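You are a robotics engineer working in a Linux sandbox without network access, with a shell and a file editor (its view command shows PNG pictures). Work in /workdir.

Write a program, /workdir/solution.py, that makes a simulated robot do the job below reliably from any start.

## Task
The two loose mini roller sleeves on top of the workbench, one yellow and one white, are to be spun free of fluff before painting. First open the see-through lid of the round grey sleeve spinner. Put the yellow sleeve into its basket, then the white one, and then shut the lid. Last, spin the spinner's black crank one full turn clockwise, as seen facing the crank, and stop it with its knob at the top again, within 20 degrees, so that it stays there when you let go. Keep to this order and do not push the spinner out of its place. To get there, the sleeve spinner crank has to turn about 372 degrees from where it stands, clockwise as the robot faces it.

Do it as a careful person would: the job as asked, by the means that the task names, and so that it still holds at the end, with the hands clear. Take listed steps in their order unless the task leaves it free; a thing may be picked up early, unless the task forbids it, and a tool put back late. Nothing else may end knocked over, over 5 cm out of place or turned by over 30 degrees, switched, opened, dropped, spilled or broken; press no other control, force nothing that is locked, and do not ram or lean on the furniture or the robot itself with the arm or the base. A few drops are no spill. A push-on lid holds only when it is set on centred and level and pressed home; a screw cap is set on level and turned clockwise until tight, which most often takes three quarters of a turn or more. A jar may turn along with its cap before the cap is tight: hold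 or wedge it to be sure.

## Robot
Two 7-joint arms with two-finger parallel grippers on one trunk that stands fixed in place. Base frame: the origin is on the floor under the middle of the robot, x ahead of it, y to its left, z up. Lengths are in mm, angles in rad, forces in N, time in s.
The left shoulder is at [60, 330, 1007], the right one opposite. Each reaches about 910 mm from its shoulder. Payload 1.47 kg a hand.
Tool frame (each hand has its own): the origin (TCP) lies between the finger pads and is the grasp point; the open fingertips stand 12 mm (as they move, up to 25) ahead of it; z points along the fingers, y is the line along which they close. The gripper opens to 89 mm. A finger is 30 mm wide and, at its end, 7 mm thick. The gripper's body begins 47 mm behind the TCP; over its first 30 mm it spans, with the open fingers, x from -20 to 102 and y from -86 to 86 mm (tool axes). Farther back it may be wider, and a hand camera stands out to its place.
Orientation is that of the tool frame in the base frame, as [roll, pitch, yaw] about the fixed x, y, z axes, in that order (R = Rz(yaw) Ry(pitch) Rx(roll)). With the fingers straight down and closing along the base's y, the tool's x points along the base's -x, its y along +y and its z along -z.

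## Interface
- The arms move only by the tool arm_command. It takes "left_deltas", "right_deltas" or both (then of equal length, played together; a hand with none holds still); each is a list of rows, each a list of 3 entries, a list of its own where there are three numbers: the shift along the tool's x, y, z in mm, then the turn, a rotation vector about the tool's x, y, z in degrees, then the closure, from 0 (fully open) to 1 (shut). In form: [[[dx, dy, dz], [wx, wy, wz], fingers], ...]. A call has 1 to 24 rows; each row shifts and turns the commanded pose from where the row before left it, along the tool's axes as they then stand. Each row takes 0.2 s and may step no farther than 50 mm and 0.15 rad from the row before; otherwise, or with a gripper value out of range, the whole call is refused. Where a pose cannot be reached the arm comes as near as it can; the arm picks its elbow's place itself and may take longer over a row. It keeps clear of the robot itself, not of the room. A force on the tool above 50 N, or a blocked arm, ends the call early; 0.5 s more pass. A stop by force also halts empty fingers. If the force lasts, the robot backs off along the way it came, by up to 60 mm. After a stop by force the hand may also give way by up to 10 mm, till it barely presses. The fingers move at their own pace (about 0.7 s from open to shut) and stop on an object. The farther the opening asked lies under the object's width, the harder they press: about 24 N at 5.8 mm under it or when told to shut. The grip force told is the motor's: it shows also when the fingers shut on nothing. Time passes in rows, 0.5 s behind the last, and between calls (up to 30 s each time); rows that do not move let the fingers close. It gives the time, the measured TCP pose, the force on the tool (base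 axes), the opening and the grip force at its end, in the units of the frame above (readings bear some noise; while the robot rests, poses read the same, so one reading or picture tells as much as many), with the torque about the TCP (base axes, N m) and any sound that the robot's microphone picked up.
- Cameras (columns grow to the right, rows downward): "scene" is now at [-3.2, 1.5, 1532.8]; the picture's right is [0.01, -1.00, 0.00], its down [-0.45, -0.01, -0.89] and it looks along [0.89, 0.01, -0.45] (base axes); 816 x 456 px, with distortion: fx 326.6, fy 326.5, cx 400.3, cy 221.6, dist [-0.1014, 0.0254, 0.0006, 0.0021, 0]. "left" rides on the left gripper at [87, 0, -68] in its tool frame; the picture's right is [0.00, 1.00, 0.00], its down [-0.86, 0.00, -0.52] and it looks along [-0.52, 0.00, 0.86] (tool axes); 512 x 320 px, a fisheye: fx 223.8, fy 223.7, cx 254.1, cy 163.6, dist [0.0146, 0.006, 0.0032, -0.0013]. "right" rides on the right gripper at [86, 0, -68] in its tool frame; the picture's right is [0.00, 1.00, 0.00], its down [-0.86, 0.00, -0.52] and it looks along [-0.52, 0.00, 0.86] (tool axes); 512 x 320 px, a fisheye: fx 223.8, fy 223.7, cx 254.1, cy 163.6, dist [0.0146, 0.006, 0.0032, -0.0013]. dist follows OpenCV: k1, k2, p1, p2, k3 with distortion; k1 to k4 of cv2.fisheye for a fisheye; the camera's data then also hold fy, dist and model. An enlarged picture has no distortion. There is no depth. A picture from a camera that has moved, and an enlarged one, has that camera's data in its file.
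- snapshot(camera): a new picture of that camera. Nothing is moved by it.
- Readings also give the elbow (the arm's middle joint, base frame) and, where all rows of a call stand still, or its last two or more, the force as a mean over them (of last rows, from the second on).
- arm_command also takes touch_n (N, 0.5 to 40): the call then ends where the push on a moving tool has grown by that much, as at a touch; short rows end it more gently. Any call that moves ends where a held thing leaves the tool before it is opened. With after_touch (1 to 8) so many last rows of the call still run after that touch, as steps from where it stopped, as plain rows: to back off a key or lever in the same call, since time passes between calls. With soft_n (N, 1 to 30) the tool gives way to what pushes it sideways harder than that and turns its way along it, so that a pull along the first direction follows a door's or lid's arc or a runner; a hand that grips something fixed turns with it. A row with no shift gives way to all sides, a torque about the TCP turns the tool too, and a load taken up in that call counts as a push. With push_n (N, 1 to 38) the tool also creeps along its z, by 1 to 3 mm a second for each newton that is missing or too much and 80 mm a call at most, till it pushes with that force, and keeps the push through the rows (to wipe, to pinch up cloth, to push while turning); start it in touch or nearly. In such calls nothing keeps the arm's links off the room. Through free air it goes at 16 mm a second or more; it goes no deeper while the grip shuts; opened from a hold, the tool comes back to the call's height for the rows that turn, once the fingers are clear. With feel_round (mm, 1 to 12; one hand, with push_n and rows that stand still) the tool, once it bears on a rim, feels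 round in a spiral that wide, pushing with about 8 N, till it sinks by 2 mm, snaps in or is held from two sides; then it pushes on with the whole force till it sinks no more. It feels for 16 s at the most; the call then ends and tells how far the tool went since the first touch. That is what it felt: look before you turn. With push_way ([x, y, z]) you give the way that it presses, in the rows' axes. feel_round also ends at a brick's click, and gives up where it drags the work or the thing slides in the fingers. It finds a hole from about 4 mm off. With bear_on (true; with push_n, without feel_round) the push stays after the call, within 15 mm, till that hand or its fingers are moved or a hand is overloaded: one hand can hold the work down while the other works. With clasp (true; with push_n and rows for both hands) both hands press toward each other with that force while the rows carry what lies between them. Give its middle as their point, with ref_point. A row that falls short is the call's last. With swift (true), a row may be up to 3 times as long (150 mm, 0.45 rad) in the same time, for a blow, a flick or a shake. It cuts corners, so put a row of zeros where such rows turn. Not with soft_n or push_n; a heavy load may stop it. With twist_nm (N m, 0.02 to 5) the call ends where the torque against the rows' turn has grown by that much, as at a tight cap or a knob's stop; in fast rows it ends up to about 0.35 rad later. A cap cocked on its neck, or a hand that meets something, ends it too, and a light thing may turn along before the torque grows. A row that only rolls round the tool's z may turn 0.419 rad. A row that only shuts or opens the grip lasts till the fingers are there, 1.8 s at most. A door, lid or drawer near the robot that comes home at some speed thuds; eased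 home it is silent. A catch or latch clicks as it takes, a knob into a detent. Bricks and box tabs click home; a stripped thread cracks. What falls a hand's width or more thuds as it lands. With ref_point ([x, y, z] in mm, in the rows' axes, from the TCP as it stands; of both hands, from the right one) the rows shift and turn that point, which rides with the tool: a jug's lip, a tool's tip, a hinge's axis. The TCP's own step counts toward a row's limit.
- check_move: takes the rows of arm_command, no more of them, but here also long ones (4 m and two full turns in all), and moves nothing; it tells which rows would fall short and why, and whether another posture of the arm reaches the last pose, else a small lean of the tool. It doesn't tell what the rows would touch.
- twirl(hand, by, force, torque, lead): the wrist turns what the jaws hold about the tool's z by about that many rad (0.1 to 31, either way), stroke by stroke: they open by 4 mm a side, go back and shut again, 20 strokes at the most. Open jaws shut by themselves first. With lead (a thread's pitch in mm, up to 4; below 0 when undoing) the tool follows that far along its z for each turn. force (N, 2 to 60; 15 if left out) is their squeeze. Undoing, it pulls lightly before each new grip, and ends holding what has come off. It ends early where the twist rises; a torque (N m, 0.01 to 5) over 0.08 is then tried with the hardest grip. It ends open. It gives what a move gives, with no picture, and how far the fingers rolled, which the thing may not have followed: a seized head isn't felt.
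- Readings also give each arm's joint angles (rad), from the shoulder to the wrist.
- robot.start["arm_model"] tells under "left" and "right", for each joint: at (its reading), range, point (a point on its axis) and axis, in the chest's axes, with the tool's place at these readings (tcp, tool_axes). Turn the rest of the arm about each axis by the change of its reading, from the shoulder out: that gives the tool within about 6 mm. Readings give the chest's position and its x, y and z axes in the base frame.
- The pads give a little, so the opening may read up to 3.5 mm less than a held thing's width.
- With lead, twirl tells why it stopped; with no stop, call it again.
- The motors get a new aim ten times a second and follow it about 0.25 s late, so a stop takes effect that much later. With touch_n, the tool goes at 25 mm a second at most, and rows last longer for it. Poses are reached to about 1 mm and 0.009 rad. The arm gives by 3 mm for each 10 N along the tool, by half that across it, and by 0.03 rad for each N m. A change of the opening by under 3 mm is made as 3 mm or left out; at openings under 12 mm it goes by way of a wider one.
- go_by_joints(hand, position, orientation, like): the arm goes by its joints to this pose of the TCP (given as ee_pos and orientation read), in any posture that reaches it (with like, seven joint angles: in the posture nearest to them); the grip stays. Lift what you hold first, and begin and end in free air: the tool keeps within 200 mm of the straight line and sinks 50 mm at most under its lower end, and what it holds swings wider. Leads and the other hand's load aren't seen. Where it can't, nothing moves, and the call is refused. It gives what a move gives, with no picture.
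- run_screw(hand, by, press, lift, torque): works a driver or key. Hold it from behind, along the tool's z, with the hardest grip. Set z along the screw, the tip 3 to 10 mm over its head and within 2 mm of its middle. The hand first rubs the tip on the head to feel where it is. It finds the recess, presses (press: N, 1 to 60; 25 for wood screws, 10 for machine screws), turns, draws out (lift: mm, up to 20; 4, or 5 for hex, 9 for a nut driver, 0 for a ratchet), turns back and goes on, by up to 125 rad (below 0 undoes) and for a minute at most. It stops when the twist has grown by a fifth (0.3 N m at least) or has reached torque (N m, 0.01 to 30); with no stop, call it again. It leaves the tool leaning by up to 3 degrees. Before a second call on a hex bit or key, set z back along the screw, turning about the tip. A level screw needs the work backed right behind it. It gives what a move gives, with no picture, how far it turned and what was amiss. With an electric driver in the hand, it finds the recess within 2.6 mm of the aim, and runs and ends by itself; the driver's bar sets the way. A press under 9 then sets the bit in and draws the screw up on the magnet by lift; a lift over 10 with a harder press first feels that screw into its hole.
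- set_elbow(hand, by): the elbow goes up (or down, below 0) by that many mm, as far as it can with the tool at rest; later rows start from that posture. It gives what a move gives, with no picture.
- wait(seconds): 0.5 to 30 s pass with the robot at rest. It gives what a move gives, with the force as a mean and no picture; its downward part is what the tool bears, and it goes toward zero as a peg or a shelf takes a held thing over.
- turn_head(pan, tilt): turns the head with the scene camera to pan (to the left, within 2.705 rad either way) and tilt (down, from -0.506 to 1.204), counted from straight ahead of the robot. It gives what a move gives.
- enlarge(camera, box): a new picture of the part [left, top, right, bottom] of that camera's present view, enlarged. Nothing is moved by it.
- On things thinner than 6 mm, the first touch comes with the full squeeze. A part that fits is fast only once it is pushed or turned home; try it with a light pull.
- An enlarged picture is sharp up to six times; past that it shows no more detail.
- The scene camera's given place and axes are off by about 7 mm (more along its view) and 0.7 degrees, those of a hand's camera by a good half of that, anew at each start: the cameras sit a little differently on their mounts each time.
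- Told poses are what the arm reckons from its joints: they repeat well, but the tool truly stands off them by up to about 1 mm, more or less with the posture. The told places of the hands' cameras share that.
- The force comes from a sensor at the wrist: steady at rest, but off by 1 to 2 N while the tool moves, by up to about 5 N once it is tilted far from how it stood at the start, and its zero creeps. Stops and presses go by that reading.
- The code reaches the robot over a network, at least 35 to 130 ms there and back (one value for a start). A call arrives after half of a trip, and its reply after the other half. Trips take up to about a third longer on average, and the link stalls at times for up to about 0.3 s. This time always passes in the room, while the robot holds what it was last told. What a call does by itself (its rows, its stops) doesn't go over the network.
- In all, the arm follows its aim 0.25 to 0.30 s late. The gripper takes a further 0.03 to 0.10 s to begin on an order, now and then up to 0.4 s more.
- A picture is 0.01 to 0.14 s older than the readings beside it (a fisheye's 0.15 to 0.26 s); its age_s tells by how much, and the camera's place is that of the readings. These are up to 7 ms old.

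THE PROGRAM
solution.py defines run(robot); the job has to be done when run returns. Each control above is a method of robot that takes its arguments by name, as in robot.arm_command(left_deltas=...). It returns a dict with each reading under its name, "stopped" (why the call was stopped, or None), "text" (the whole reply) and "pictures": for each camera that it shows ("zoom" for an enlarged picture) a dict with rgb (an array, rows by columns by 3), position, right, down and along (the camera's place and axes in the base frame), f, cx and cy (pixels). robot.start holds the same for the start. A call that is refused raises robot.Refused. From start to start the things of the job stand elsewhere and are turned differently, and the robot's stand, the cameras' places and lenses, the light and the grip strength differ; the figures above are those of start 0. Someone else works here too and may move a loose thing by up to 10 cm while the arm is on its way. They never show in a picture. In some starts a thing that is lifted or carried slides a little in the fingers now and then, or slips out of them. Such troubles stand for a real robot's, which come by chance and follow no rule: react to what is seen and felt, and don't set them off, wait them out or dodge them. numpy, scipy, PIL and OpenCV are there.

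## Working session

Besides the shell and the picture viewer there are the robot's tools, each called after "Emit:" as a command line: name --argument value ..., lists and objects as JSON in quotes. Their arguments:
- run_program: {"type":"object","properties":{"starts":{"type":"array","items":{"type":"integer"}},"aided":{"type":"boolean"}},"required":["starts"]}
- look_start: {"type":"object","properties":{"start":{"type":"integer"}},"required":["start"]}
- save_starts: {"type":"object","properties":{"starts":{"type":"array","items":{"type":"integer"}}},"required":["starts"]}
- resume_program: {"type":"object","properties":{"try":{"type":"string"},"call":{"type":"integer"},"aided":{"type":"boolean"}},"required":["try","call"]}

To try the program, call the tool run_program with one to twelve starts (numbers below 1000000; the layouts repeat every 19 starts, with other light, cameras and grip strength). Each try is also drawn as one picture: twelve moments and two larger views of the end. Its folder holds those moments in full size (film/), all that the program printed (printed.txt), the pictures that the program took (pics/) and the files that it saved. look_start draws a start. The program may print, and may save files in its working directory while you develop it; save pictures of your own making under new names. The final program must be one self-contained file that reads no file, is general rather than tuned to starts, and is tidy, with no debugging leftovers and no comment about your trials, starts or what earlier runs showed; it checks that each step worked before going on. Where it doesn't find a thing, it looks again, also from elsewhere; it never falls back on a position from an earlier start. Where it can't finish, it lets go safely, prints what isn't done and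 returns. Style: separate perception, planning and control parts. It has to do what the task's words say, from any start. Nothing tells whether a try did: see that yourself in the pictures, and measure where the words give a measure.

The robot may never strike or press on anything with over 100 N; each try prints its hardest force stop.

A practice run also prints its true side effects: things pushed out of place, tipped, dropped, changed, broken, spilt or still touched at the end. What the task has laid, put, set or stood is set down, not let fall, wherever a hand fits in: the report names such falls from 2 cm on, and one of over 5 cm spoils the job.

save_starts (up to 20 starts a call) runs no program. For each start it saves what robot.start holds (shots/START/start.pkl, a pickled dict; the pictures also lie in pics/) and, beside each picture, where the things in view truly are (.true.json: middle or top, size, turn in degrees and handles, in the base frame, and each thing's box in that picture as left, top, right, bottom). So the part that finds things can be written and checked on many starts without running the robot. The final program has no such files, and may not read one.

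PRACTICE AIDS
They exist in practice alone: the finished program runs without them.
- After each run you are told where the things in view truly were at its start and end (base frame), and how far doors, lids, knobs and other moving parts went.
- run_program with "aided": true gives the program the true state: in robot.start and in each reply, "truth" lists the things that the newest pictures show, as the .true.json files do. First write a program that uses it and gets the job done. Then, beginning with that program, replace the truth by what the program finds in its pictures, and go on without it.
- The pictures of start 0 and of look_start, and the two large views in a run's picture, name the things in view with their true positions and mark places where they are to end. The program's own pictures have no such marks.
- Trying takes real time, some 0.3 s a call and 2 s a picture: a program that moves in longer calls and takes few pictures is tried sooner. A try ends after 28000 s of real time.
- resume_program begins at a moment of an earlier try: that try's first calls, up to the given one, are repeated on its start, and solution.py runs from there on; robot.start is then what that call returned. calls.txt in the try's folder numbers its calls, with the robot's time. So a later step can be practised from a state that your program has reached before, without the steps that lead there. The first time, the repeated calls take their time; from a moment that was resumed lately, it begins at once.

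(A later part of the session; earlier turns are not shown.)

View /tmp/m2.png

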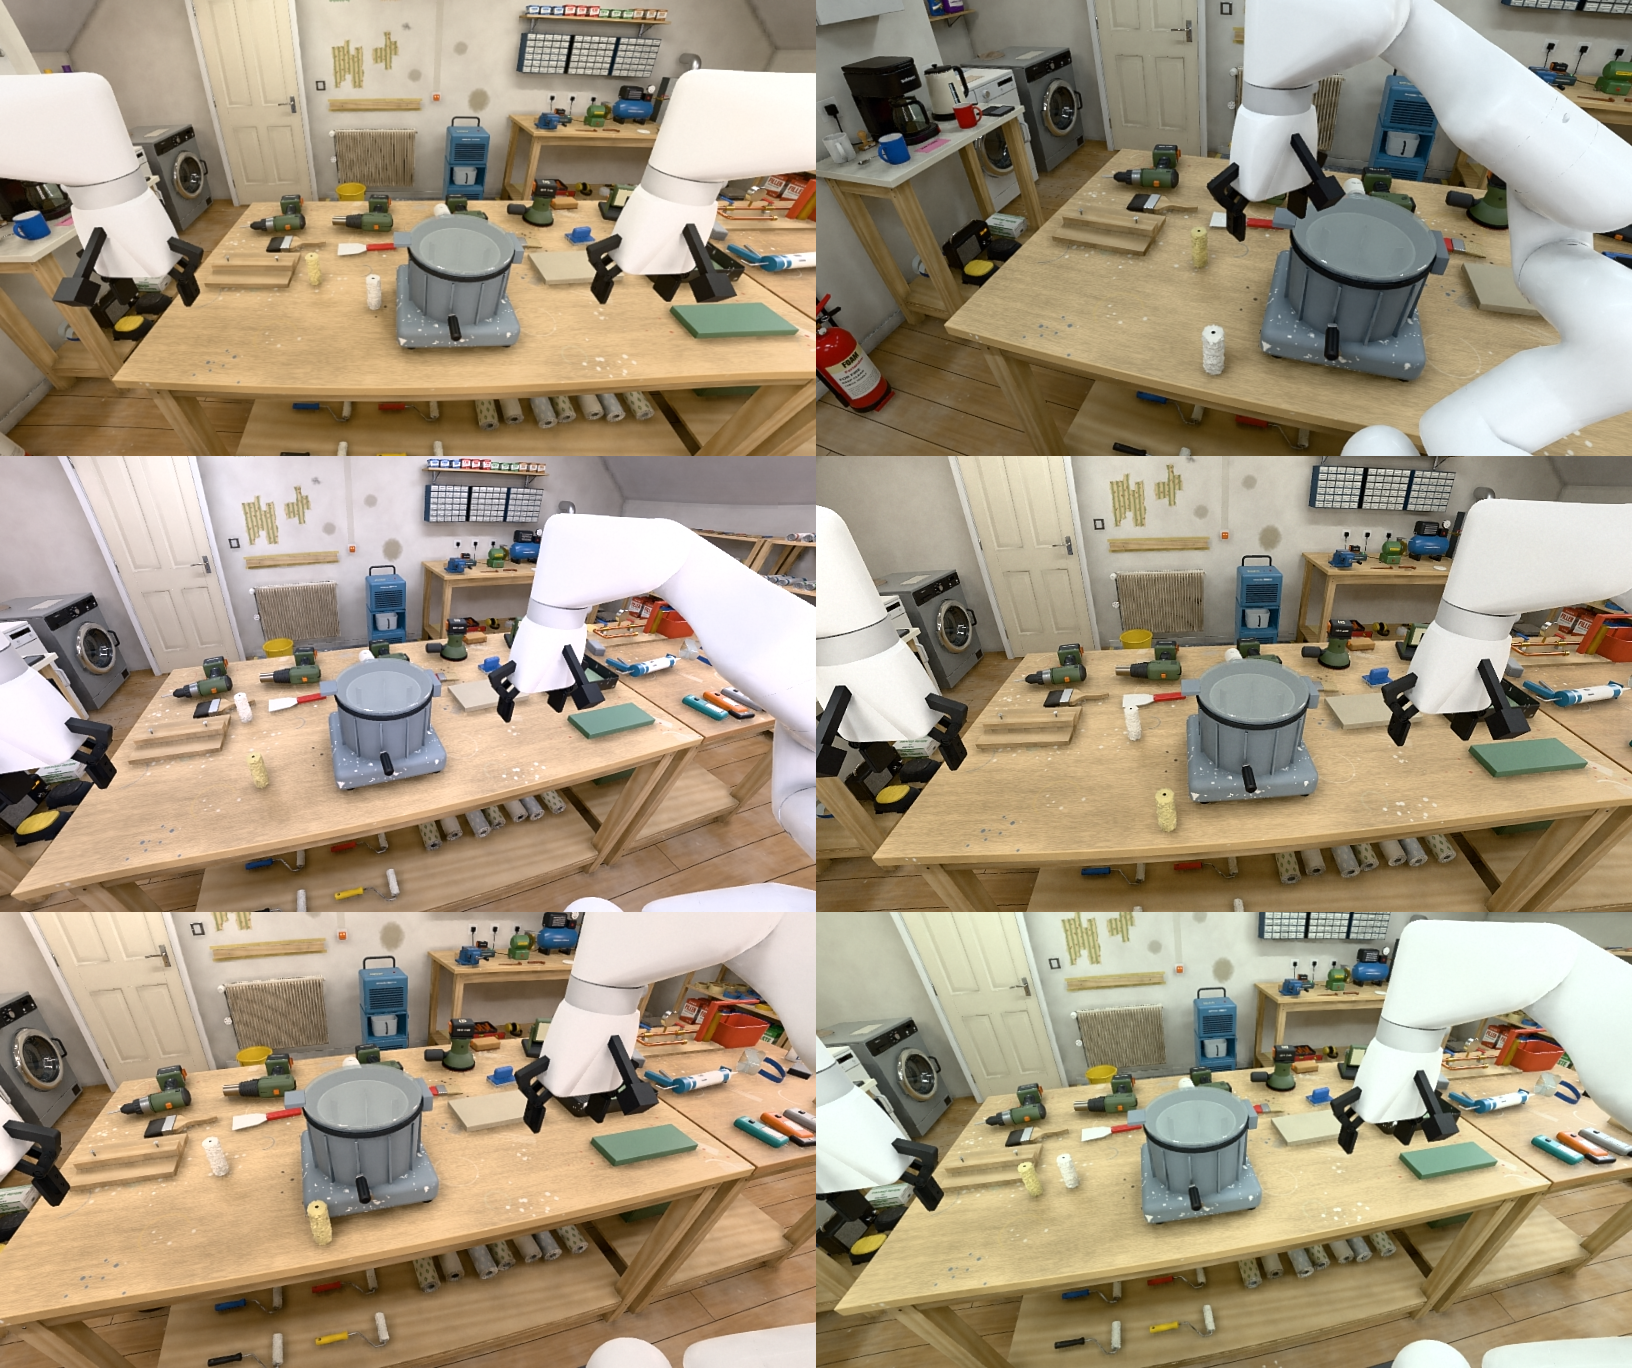

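View /tmp/m1.png

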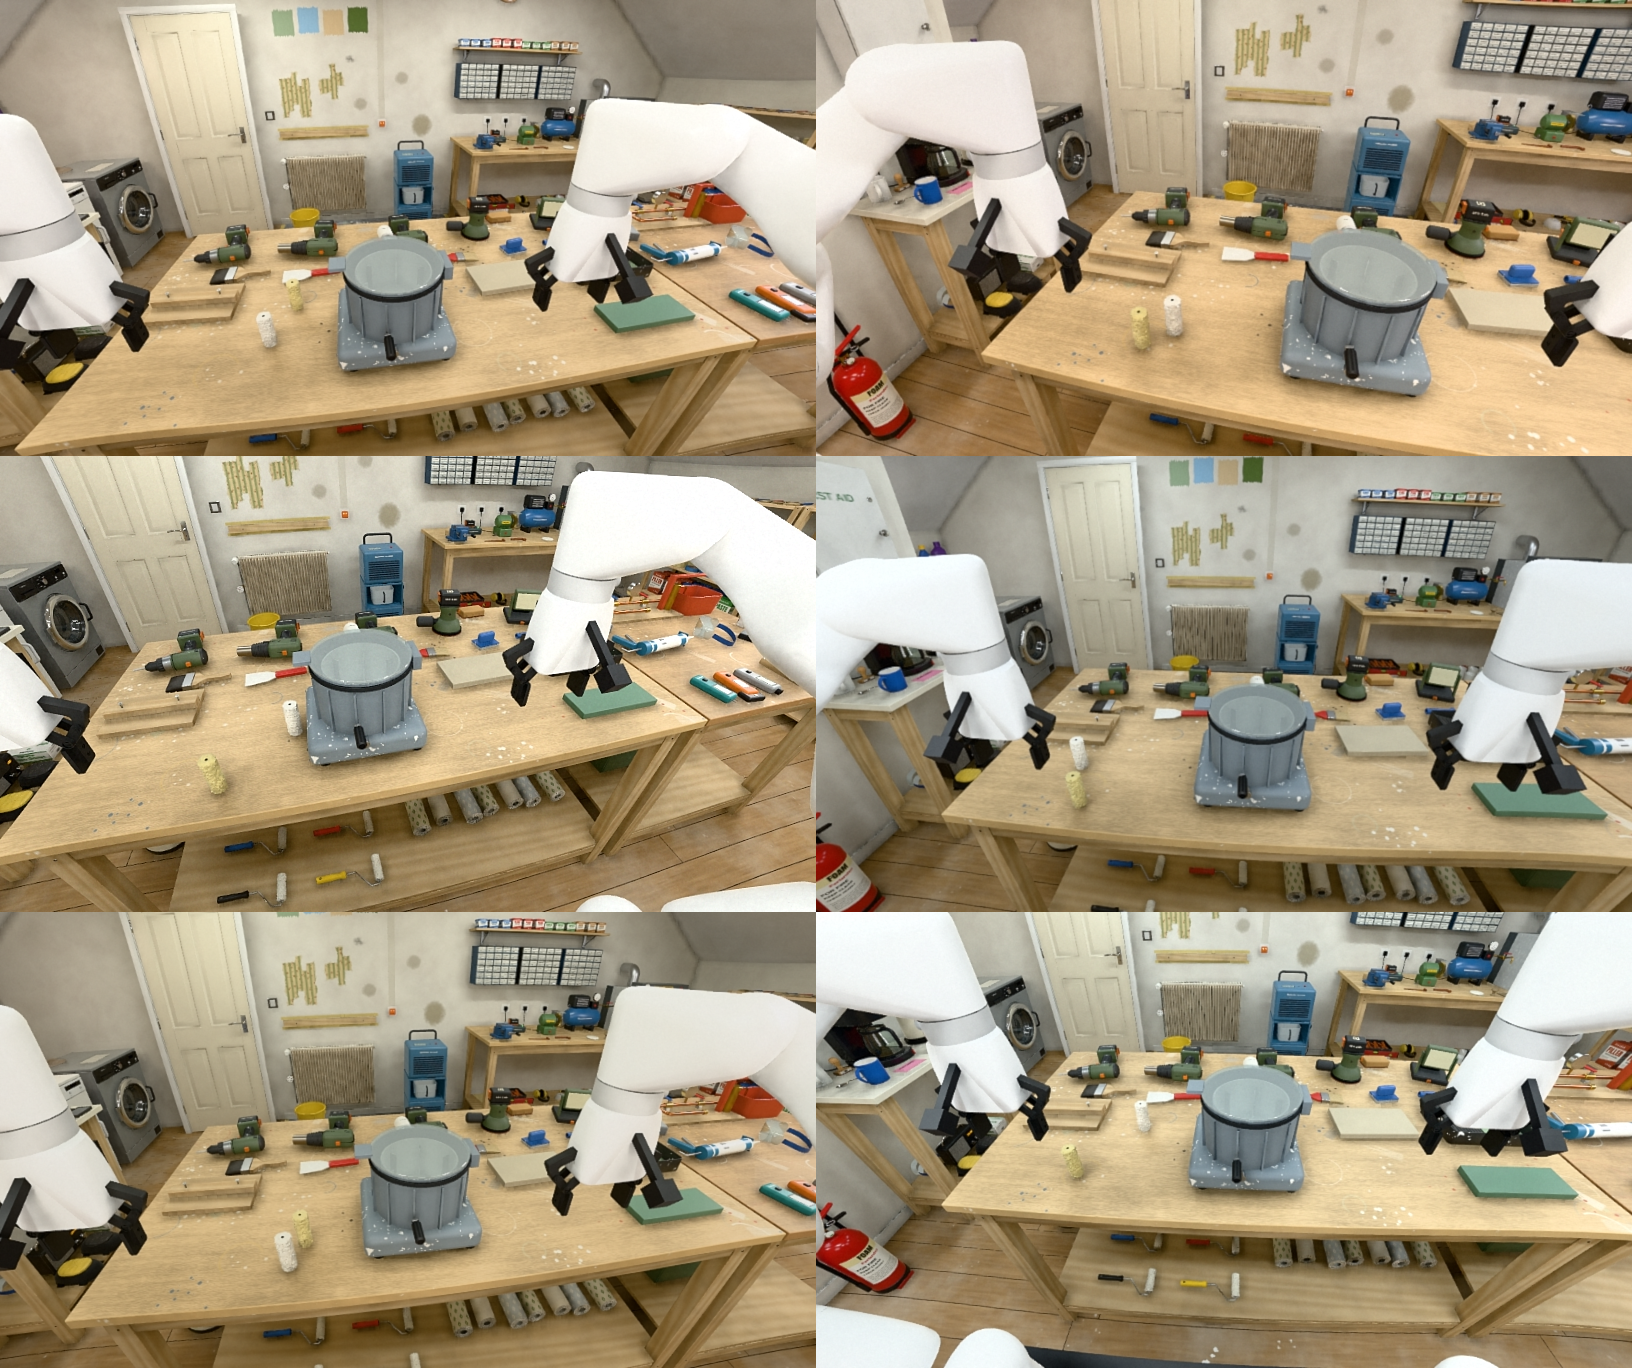

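Emit:
look_start --start 18

```text
t: 0.0
left_ee_pos: [327.0, 329.7, 1229.4]
left_orientation: [3.141, 0.0, -3.141]
left_contact_force: [0.0, 0.0, 0.0]
left_ft_torque: [0.0, 0.0, 0.0]
left_grip_width: 88.9
left_gripper_force: 0.1
left_joint angles: [1.564, -0.915, -0.569, 1.688, -0.559, 2.203, -2.304]
left_elbow: [87.0, 535.0, 1221.0]
right_ee_pos: [327.4, -329.1, 1229.8]
right_orientation: [3.141, 0.0, -3.141]
right_contact_force: [0.0, 0.0, 0.0]
right_ft_torque: [0.0, 0.0, 0.0]
right_grip_width: 88.9
right_gripper_force: 0.1
right_joint angles: [1.136, -0.728, -0.52, 1.724, -0.38, 2.044, -2.59]
right_elbow: [16.0, -487.0, 1256.0]
chest position: [-0.2, -0.0, 1007.1]
chest axes: [[1.0, 0.0, 0.0], [0.0, 1.0, 0.0], [0.0, 0.0, 1.0]]
head pan, tilt: [0.892, 0.684]
pictures: runs/002_start18/pics/000_scene.png, runs/002_start18/pics/000_right.png, runs/002_start18/pics/000_left.png
```

View /workdir/runs/002_start18/pics/000_scene.png

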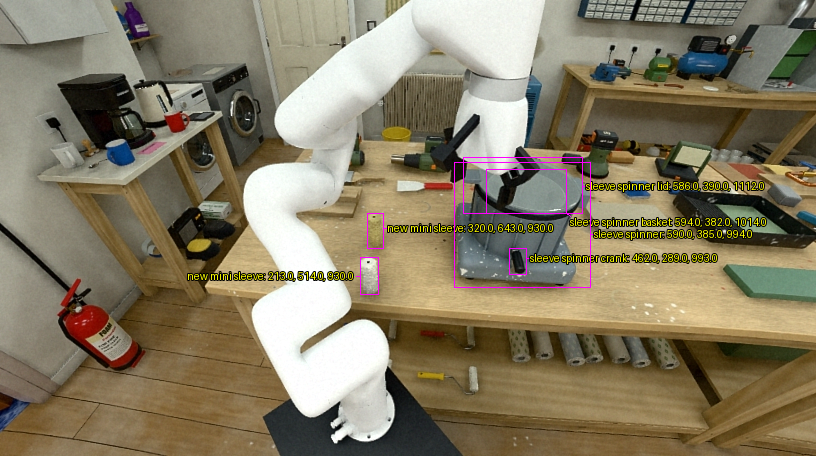

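```bash
mkdir -p /workdir/dev && cd /workdir && cat > dev/base.py <<'EOF'
import math, pickle
import numpy as np, cv2
from scipy.spatial.transform import Rotation as Rot
def rpy(o): return Rot.from_euler('xyz', o).as_matrix()
def unit(v):
    v=np.asarray(v,float); return v/np.linalg.norm(v)
def frame(z,x):
    z=unit(z); x=np.asarray(x,float); x=unit(x-z*(x@z)); return np.column_stack([x,np.cross(z,x),z])
class H:
    def __init__(s,robot,side):
        s.r=robot; s.side=side; s.last=robot.start; s.c=1-robot.start[side+'_grip_width']/89 if robot.start[side+'_grip_width']<88 else 0.0; s.sync(robot.start)
    def meas(s,o=None):
        o=o or s.last
        return np.array(o[s.side+'_ee_pos'],float), rpy(o[s.side+'_orientation'])
    def sync(s,o): s.last=o; s.p,s.R=s.meas(o)
    def rows(s,poses,step=40,turn=0.12,c=None):
        rows=[]; p,R=s.p,s.R
        if c is not None: s.c=c
        for P,Q in poses:
            w=Rot.from_matrix(R.T@Q).as_rotvec()
            n=max(1,int(math.ceil(max(np.linalg.norm(P-p)/step,np.linalg.norm(w)/turn))))
            d=(P-p)/n; dR=Rot.from_rotvec(w/n).as_matrix()
            for i in range(n):
                rows.append([list(map(float,R.T@d)),list(map(float,np.degrees(w/n))),float(s.c)]); R=R@dR
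            p,R=np.array(P,float),Q
        return rows,p,R
    def go(s,poses,step=40,turn=0.12,c=None,**kw):
        rows,p,R=s.rows(poses,step,turn,c)
        for i in range(0,len(rows),24):
            o=s.r.arm_command(**{s.side+'_deltas':rows[i:i+24]},**kw); s.last=o
            if o['stopped']:
                print('STOP',o['stopped']); s.sync(o); return o
        s.p,s.R=p,R
        return o
    def grip(s,c,n=1):
        s.c=c; o=s.r.arm_command(**{s.side+'_deltas':[[[0,0,0],[0,0,0],c]]*n}); s.last=o; return o
    def joints(s,p,R,like=None):
        kw={} if like is None else {'like':list(map(float,like))}
        o=s.r.go_by_joints(hand=s.side,position=list(map(float,p)),orientation=list(map(float,Rot.from_matrix(R).as_euler('xyz'))),**kw)
        s.last=o; s.p,s.R=np.array(p,float),R; return o
    def rep(s,tag=''):
        o=s.last; p,R=s.meas()
        print(tag,'t',o['t'],'err',np.round(p-s.p,1),np.round(np.degrees(Rot.from_matrix(R@s.R.T).as_rotvec()),1),'F',o[s.side+'_contact_force'],'T',o[s.side+'_ft_torque'],'w',o[s.side+'_grip_width'],'q',np.round(o[s.side+'_joint angles'],2))
SAVED=[]
def keep(o,name):
    SAVED.append((name,{k:v for k,v in o.items()})); pickle.dump(SAVED,open('saved.pkl','wb'))
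EOF
cat > dev/e1.py <<'EOF'
def run(robot):
    L=H(robot,'left'); Rr=H(robot,'right')
    o=robot.enlarge(camera='scene',box=[365,220,525,380]); keep(o,'z0'); print(o['text']); print(o.keys()); print({k:v for k,v in o['pictures']['zoom'].items() if k!='rgb'})
    o=robot.enlarge(camera='scene',box=[250,280,330,345]); keep(o,'z1')
    a=math.radians(30)
    R=frame([math.sin(a),-0.2,-math.cos(a)],[1,-0.3,0])
    rows,_,_=L.rows([(np.array([420,150,1230.]),R)],step=2000,turn=7)
    print(robot.check_move(left_deltas=rows)['text'])
    o=L.joints([420,150,1230.],R); print(o['text']); L.rep()
    o=L.go([(np.array([440,130,1230.]),R)]); print(o['text']); print(o.keys(), o['pictures'].keys()); L.rep(); keep(o,'a')
    o=robot.snapshot(camera='left'); print(o['text']); keep(o,'b')
    o=robot.snapshot(camera='scene'); keep(o,'c')
    o=robot.enlarge(camera='left',box=[150,60,350,260]); keep(o,'d'); print({k:v for k,v in o['pictures']['zoom'].items() if k!='rgb'})
EOF
cat dev/base.py dev/e1.py > solution.py
```

```text
(no output)
```

Emit:
run_program --starts '[0]' --aided true

```text
start 0: the program ran to its end; ended at 5 s after 8 calls; force stops 0; side effects: none; picture: runs/003_start0/film.png
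truly, at the start (base frame, mm): sleeve spinner lid middle [640.0, -89.0, 1112.0], turned to -0.0 degrees (shut 0.0, open 100.0); new mini sleeve middle [632.0, 286.0, 930.0], turned 51.0 degrees; new mini sleeve middle [665.0, 363.0, 930.0], turned 146.0 degrees; sleeve spinner crank middle [481.0, -72.0, 993.0], turned to 168.0 degrees (shut 0.0, open 360.0); sleeve spinner basket middle [640.0, -100.0, 1014.0], turned to 1008.0 degrees (shut 0.0, open 360.0)
truly, at the end (base frame, mm): sleeve spinner lid middle [640.0, -89.0, 1112.0], turned to -0.0 degrees (shut 0.0, open 100.0); new mini sleeve middle [632.0, 286.0, 930.0], turned 51.0 degrees; new mini sleeve middle [665.0, 363.0, 930.0], turned 146.0 degrees; sleeve spinner crank middle [481.0, -72.0, 993.0], turned to 168.0 degrees (shut 0.0, open 360.0); sleeve spinner basket middle [640.0, -100.0, 1014.0], turned to 1008.0 degrees (shut 0.0, open 360.0); sleeve spinner middle [640.0, -95.0, 994.0], turned -180.0 degrees
truly, parts that move: sleeve spinner lid turns from 0 (shut) to 100 (open) degrees: -0 at the start, -0 to -0 on the way, -0 at the end; sleeve spinner crank turns from 0 (shut) to 360 (open) degrees: 168 at the start, 168 to 168 on the way, 168 at the end; sleeve spinner basket turns from 0 (shut) to 360 (open) degrees: 1008 at the start, 1008 to 1008 on the way, 1008 at the end
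.255]
left_contact_force: [-0.1, 0.3, -0.5]
left_ft_torque: [-0.05, -0.05, -0.01]
left_grip_width: 88.8
left_gripper_force: 0.1
left_joint angles: [-0.265, -0.702, 0.438, 2.019, 0.419, 1.227, -0.148]
left_elbow: [-82.0, 268.1, 1260.8]
right_ee_pos: [326.8, -329.9, 1229.4]
right_orientation: [-3.14, 0.0, -3.142]
right_contact_force: [0.1, -0.3, -0.5]
right_ft_torque: [0.04, 0.01, 0.0]
right_grip_width: 88.8
right_gripper_force: 0.1
right_joint angles: [1.054, -0.702, -0.497, 1.731, -0.349, 2.025, -2.639]
right_elbow: [6.0, -476.1, 1261.0]
chest position: [-0.1, -0.0, 1007.0]
chest axes: [[1.0, 0.0, 0.0], [0.0, 1.0, 0.0], [0.0, 0.0, 1.0]]
head pan, tilt: [0.014, 0.469]
 t 3.5 err [-0.2 -0.2  0.4] [-0.1  0.1  0.1] F [-0.1, 0.3, -0.5] T [-0.05, -0.05, -0.01] w 88.8 q [-0.26 -0.7   0.44  2.02  0.42  1.23 -0.15]
t: 4.3
left_ee_pos: [440.1, 129.6, 1230.4]
left_orientation: [3.079, -0.551, -0.258]
left_contact_force: [0.0, -0.2, -0.2]
left_ft_torque: [0.02, -0.01, 0.02]
left_grip_width: 88.8
left_gripper_force: 0.0
left_joint angles: [-0.288, -0.625, 0.504, 1.962, 0.401, 1.192, -0.105]
left_elbow: [-62.0, 268.0, 1271.0]
right_ee_pos: [326.7, -329.8, 1229.4]
right_orientation: [-3.14, 0.0, -3.142]
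right_contact_force: [0.4, -0.7, -0.5]
right_ft_torque: [0.11, 0.06, 0.0]
right_grip_width: 88.8
right_gripper_force: 0.0
right_joint angles: [1.054, -0.702, -0.496, 1.731, -0.349, 2.025, -2.639]
right_elbow: [6.0, -476.1, 1261.0]
left joints allow a turn about the tool's z of: [3.316, -3.665]
chest position: [-0.1, -0.0, 1007.0]
chest axes: [[1.0, 0.0, 0.0], [0.0, 1.0, 0.0001], [0.0, -0.0001, 1.0]]
head pan, tilt: [0.014, 0.469]
dict_keys(['stopped', 'text', 't', 'left_ee_pos', 'left_orientation', 'left_contact_force', 'left_ft_torque', 'left_grip_width', 'left_gripper_force', 'left_joint angles', 'left_elbow', 'right_ee_pos', 'right_orientation', 'right_contact_force', 'right_ft_torque', 'right_grip_width', 'right_gripper_force', 'right_joint angles', 'right_elbow', "left joints allow a turn about the tool's z of", 'chest position', 'chest axes', 'head pan, tilt', 'truth', 'pictures']) dict_keys([])
 t 4.3 err [ 0.1 -0.4  0.4] [0.1 0.1 0. ] F [0.0, -0.2, -0.2] T [0.02, -0.01, 0.02] w 88.8 q [-0.29 -0.62  0.5   1.96  0.4   1.19 -0.1 ]
taken
{'position': array([ 477.7,  123.4, 1333.3]), 'right': array([-0.2865, -0.9565,  0.0549]), 'down': array([-0.9581,  0.2864, -0.01  ]), 'along': array([-0.0061, -0.0554, -0.9985]), 'f': 495.5, 'cx': 268.0, 'cy': 266.3, 'age_s': 0.185}
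```

```bash
cd /workdir; ls -R runs/003_start0; cat runs/003_start0/calls.txt; head -c 1500 runs/003_start0/printed.txt; grep -n -i "row" runs/003_start0/printed.txt
```

```text
runs/003_start0:
calls.txt
film
film.png
pics
printed.txt
saved.pkl
solution.py

runs/003_start0/film:
00_0s.png
01_0s.png
02_0s.png
03_4s.png
04_4s.png
05_4s.png
06_4s.png
07_4s.png
08_4s.png
09_5s.png
10_5s.png
11_5s.png

runs/003_start0/pics:
000_left.json
000_left.png
000_right.json
000_right.png
000_scene.json
000_scene.png
001_zoom.json
001_zoom.png
002_zoom.json
002_zoom.png
006_left.json
006_left.png
007_scene.json
007_scene.png
008_zoom.json
008_zoom.png
1 0.1 s enlarge
2 0.2 s enlarge
3 0.3 s check_move
4 3.5 s go_by_joints
5 4.3 s arm_command
6 4.4 s snapshot
7 4.5 s snapshot
8 4.5 s enlarge
2.73 times; it has an f, cx and cy of its own
dict_keys(['stopped', 'text', '2.73 times; it has an f, cx and cy of its own', 'truth', 'pictures'])
{'position': array([-3.2000e+00,  1.5000e+00,  1.5328e+03]), 'right': array([ 0.0146, -0.9999,  0.    ]), 'down': array([-0.4526, -0.0066, -0.8917]), 'along': array([ 0.8916,  0.013 , -0.4527]), 'f': 891.9, 'cx': 281.7, 'cy': 4.4, 'age_s': 0.101}
every row is in reach
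t: 3.5
left_ee_pos: [419.8, 149.8, 1230.4]
left_orientation: [3.075, -0.552, -0.255]
left_contact_force: [-0.1, 0.3, -0.5]
left_ft_torque: [-0.05, -0.05, -0.01]
left_grip_width: 88.8
left_gripper_force: 0.1
left_joint angles: [-0.265, -0.702, 0.438, 2.019, 0.419, 1.227, -0.148]
left_elbow: [-82.0, 268.1, 1260.8]
right_ee_pos: [326.8, -329.9, 1229.4]
right_orientation: [-3.14, 0.0, -3.142]
right_contact_force: [0.1, -0.3, -0.5]
right_ft_torque: [0.04, 0.01, 0.0]
right_grip_width: 88.8
right_gripper_force: 0.1
right_joint angles: [1.054, -0.702, -0.497, 1.731, -0.349, 2.025, -2.639]
right_elbow: [6.0, -476.1, 1261.0]
chest position: [-0.1, -0.0, 1007.0]
chest axes: [[1.0, 0.0, 0.0], [0.0, 1.0, 0.0], [0.0, 0.0, 1.0]]
head pan, tilt: [0.014, 0.469]
 t 3.5 err [-0.2 -0.2  0.4] [-0.1  0.1  0.1] F [-0.1, 0.3, -0.5] T [-0.05, -0.05, -0.01] w 88.8 q [-0.26 -0.7   0.44  2.02  0.42  1.23 -0.15]
t: 4.3
left_ee_pos: [440.1, 129.6, 1230.4]
left_orientation: [3.079, -0.551, -0.258]
left_contact_force: [0.0, -0.2, -0.2]
left_ft_torque: [0.02, -0.01, 0.02]
left_grip_width: 88.8
left_g4:every row is in reach
```

View /workdir/runs/003_start0/pics/001_zoom.png

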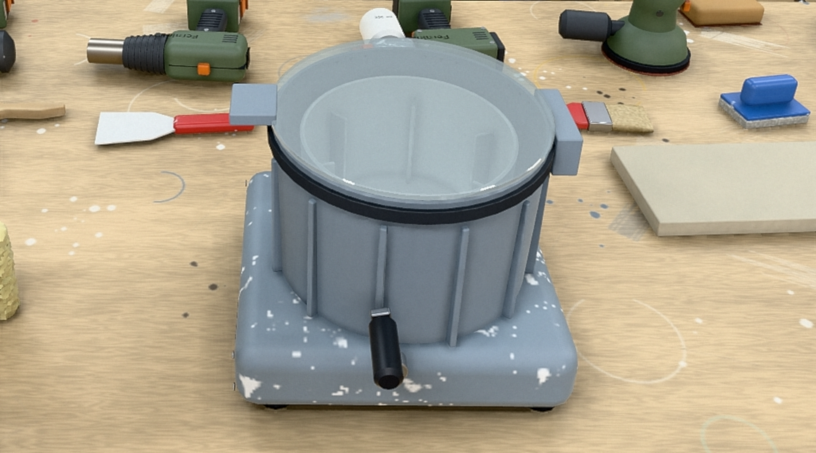

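View /workdir/runs/003_start0/pics/006_left.png

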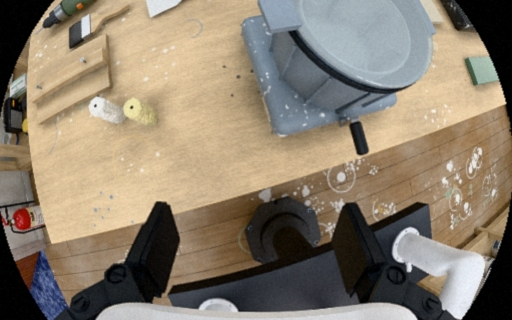

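View /workdir/runs/003_start0/film.png

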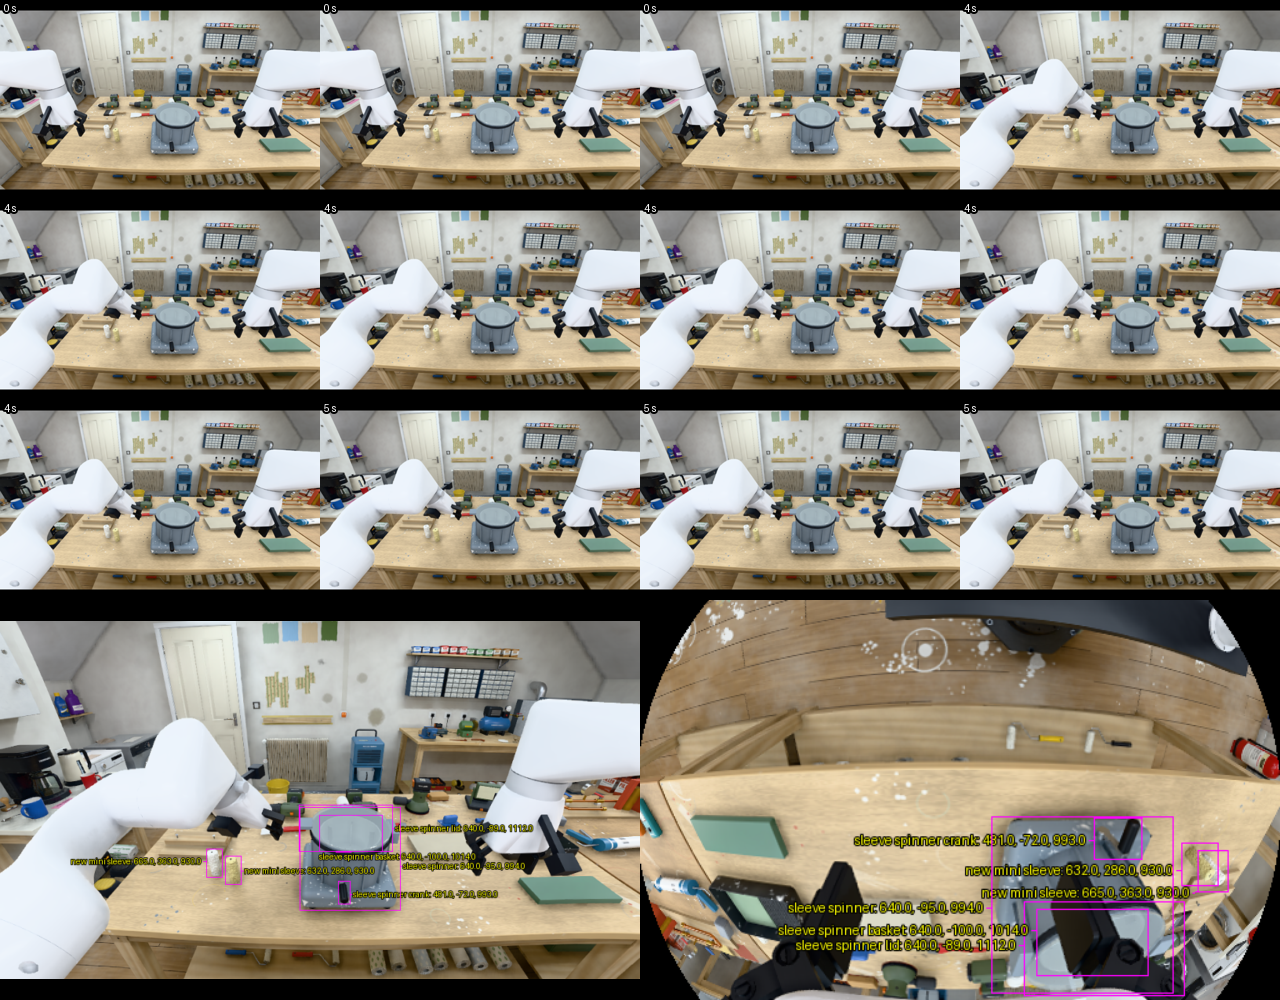

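```bash
cd /workdir && cat >> dev/base.py <<'EOF'
CAMP=np.array([87,0,-68.]); CAMA=unit([-0.518,0,0.855])
def look(eye,target,up=(0,0,1)):
    a=unit(np.asarray(target,float)-eye); u=np.asarray(up,float); u=unit(u-a*(u@a))
    # camera up = (0.855,0,0.518) in tool
    x=-0.518*a+0.855*u; z=0.855*a+0.518*u
    R=frame(z,x); return np.asarray(eye,float)-R@CAMP,R
EOF
cat > dev/e1.py <<'EOF'
def run(robot):
    L=H(robot,'left'); Rr=H(robot,'right')
    B=np.array([640,-100,0.])
    views=[('L',[430,150,1330],[640,-100,1050],(0,0,1)),
           ('L',[580,-30,1400],[640,-100,1050],(1,-0.6,0)),
           ('L',[520,120,1200],[640,20,1115],(0,0,1)),
           ('L',[440,50,1135],[640,30,1115],(0,0,1)),
           ('L',[400,130,1080],[490,-80,970],(0,0,1)),
           ('L',[330,-40,1070],[500,-80,970],(0,0,1)),
           ('L',[460,-60,1220],[480,-80,970],(1,0,0)),
           ('L',[430,150,1330],[640,-100,1050],(0,0,1)),
           ('R',[430,-300,1330],[640,-100,1050],(0,0,1)),
           ('R',[480,-300,1220],[640,-230,1110],(0,0,1)),
           ('R',[420,-290,1060],[490,-80,960],(0,0,1)),
           ]
    for i,(h,e,t,u) in enumerate(views):
        A=L if h=='L' else Rr
        p,R=look(np.array(e,float),t,u)
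        if i==8: L.go([(np.array([350,330,1250.]),L.R)])
        try:
            if i in (0,8): A.joints(p,R)
            else: A.go([(p,R)])
        except robot.Refused as ex:
            print(i,'refused',ex); continue
        A.rep(i)
        keep(robot.snapshot(camera=A.side),f's{i}')
        keep(robot.enlarge(camera=A.side,box=[134,43,374,283]),f'z{i}')
EOF
cat dev/base.py dev/e1.py > solution.py
```

```text
(no output)
```

Emit:
run_program --starts '[0]' --aided true

```text
start 0: the program ran to its end; ended at 30 s after 34 calls; force stops 0; side effects: none; picture: runs/004_start0/film.png
truly, at the start (base frame, mm): sleeve spinner lid middle [640.0, -89.0, 1112.0], turned to -0.0 degrees (shut 0.0, open 100.0); new mini sleeve middle [632.0, 286.0, 930.0], turned 51.0 degrees; new mini sleeve middle [665.0, 363.0, 930.0], turned 146.0 degrees; sleeve spinner crank middle [481.0, -72.0, 993.0], turned to 168.0 degrees (shut 0.0, open 360.0); sleeve spinner basket middle [640.0, -100.0, 1014.0], turned to 1008.0 degrees (shut 0.0, open 360.0)
truly, at the end (base frame, mm): sleeve spinner lid middle [640.0, -89.0, 1112.0], turned to -0.0 degrees (shut 0.0, open 100.0); new mini sleeve middle [632.0, 286.0, 930.0], turned 51.0 degrees; sleeve spinner basket top [640.0, -100.0, 977.0], turned 108.0 degrees; new mini sleeve middle [665.0, 363.0, 930.0], turned 146.0 degrees; sleeve spinner crank middle [481.0, -72.0, 993.0], turned to 168.0 degrees (shut 0.0, open 360.0); sleeve spinner basket middle [640.0, -100.0, 1014.0], turned to 1008.0 degrees (shut 0.0, open 360.0); sleeve spinner middle [640.0, -95.0, 994.0], turned -180.0 degrees
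truly, parts that move: sleeve spinner lid turns from 0 (shut) to 100 (open) degrees: -0 at the start, -0 to -0 on the way, -0 at the end; sleeve spinner crank turns from 0 (shut) to 360 (open) degrees: 168 at the start, 168 to 168 on the way, 168 at the end; sleeve spinner basket turns from 0 (shut) to 360 (open) degrees: 1008 at the start, 1008 to 1008 on the way, 1008 at the end; sleeve spinner basket turns from 0 (shut) to 360 (open) degrees: 1008 at the start, 1008 to 1008 on the way, 1008 at the end
0 t 3.1 err [ 0.1 -0.3  0. ] [-0.  -0.2 -0.3] F [-0.6, -1.0, -1.5] T [-0.15, -0.17, 0.17] w 88.8 q [ 1.01 -0.76 -0.36  2.46  1.3   0.09 -1.56]
1 t 5.1 err [-0.3 -0.1  0.7] [0.2 0.3 0.2] F [-0.7, -0.5, -0.2] T [0.01, -0.1, 0.06] w 88.8 q [ 0.16  0.03  0.47  1.44 -0.02  0.89  0.13]
2 t 8.2 err [-0.5  0.7 -0.1] [-0.  -0.   0.1] F [-1.4, -1.4, -1.4] T [-0.14, -0.16, 0.3] w 88.8 q [ 0.55 -0.18 -0.17  2.35  2.65  0.7  -2.77]
3 t 9.6 err [25.5 25.3 21.2] [  6.3  14.5 -23.7] F [-1.3, -1.5, -1.3] T [-0.14, -0.14, 0.28] w 88.8 q [ 0.18 -0.18  0.28  2.45  3.06  0.89 -3.06]
4 t 12.5 err [27.8 78.7 53.9] [  6.3  14.8 -23.8] F [-0.7, -1.2, -1.1] T [-0.15, -0.02, 0.1] w 88.8 q [-0.02 -0.02 -0.13  2.35  1.41  1.64 -2.11]
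5 t 14.8 err [-20.1 104.2  56.6] [  6.3  14.5 -23.9] F [-1.1, -0.9, -1.3] T [-0.08, -0.2, 0.2] w 88.8 q [ 0.08 -0.83  0.78  2.74  2.76  0.3  -2.22]
6 t 17.4 err [ 0.2 72.4 44. ] [  6.4  14.5 -23.8] F [-0.2, 0.3, 0.0] T [-0.03, -0.01, 0.0] w 88.8 q [ 0.82  0.44 -0.09  0.86  3.08 -1.5  -2.8 ]
7 t 21.9 err [72.3  0.5 18.5] [ 11.4  21.1 -15.9] F [-0.3, -0.1, -1.4] T [-0.16, -0.09, 0.05] w 88.8 q [-0.22  1.26  2.68  1.09  1.6  -1.65 -3.06]
8 t 25.6 err [ 0.6 -0.6 -0. ] [0.2 0.1 0.2] F [0.6, -1.7, 1.0] T [-0.06, 0.11, 0.21] w 88.8 q [-0.09 -0.77 -0.11  2.48  1.32  0.9  -1.56]
9 t 27.3 err [ 0.1 -0.3 -0.5] [-0.  -0.2  0.1] F [0.1, -0.4, 0.6] T [-0.05, 0.08, 0.08] w 88.8 q [-0.09 -0.53  0.08  2.59  2.37  0.65 -2.44]
10 t 29.7 err [ 0.  -0.5 -0.1] [0.1 0.1 0. ] F [1.7, -0.8, 0.2] T [-0.08, -0.01, 0.28] w 88.8 q [-0.14  0.09 -0.27  2.6   1.56  1.74 -2.69]
```

```bash
cd /workdir && cat > dev/vis.py <<'EOF'
import pickle, numpy as np, cv2
def load(run): return dict(pickle.load(open(f'/workdir/runs/{run}/saved.pkl','rb')))
def pic(o): return list(o['pictures'].values())[0]
def montage(ims,cols,path,size=None):
    if size: ims=[cv2.resize(i,size,interpolation=cv2.INTER_AREA) for i in ims]
    h=max(i.shape[0] for i in ims); w=max(i.shape[1] for i in ims)
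    rows=-(-len(ims)//cols); M=np.zeros((rows*h,cols*w,3),np.uint8)
    for k,i in enumerate(ims):
        if i.ndim==2: i=np.dstack([i]*3)
        M[k//cols*h:k//cols*h+i.shape[0],k%cols*w:k%cols*w+i.shape[1]]=i
    cv2.imwrite(path,M[...,::-1])
EOF
python3 -c "
import sys; sys.path.insert(0,'dev')
from vis import *
d=load('004_start0')
montage([pic(d[f'z{i}'])['rgb'] for i in (0,1,2,3,4,5,8,9,10)],3,'/tmp/a.png')
print(pic(d['z0'])['rgb'].shape)
"
```

```text
(512, 512, 3)
```

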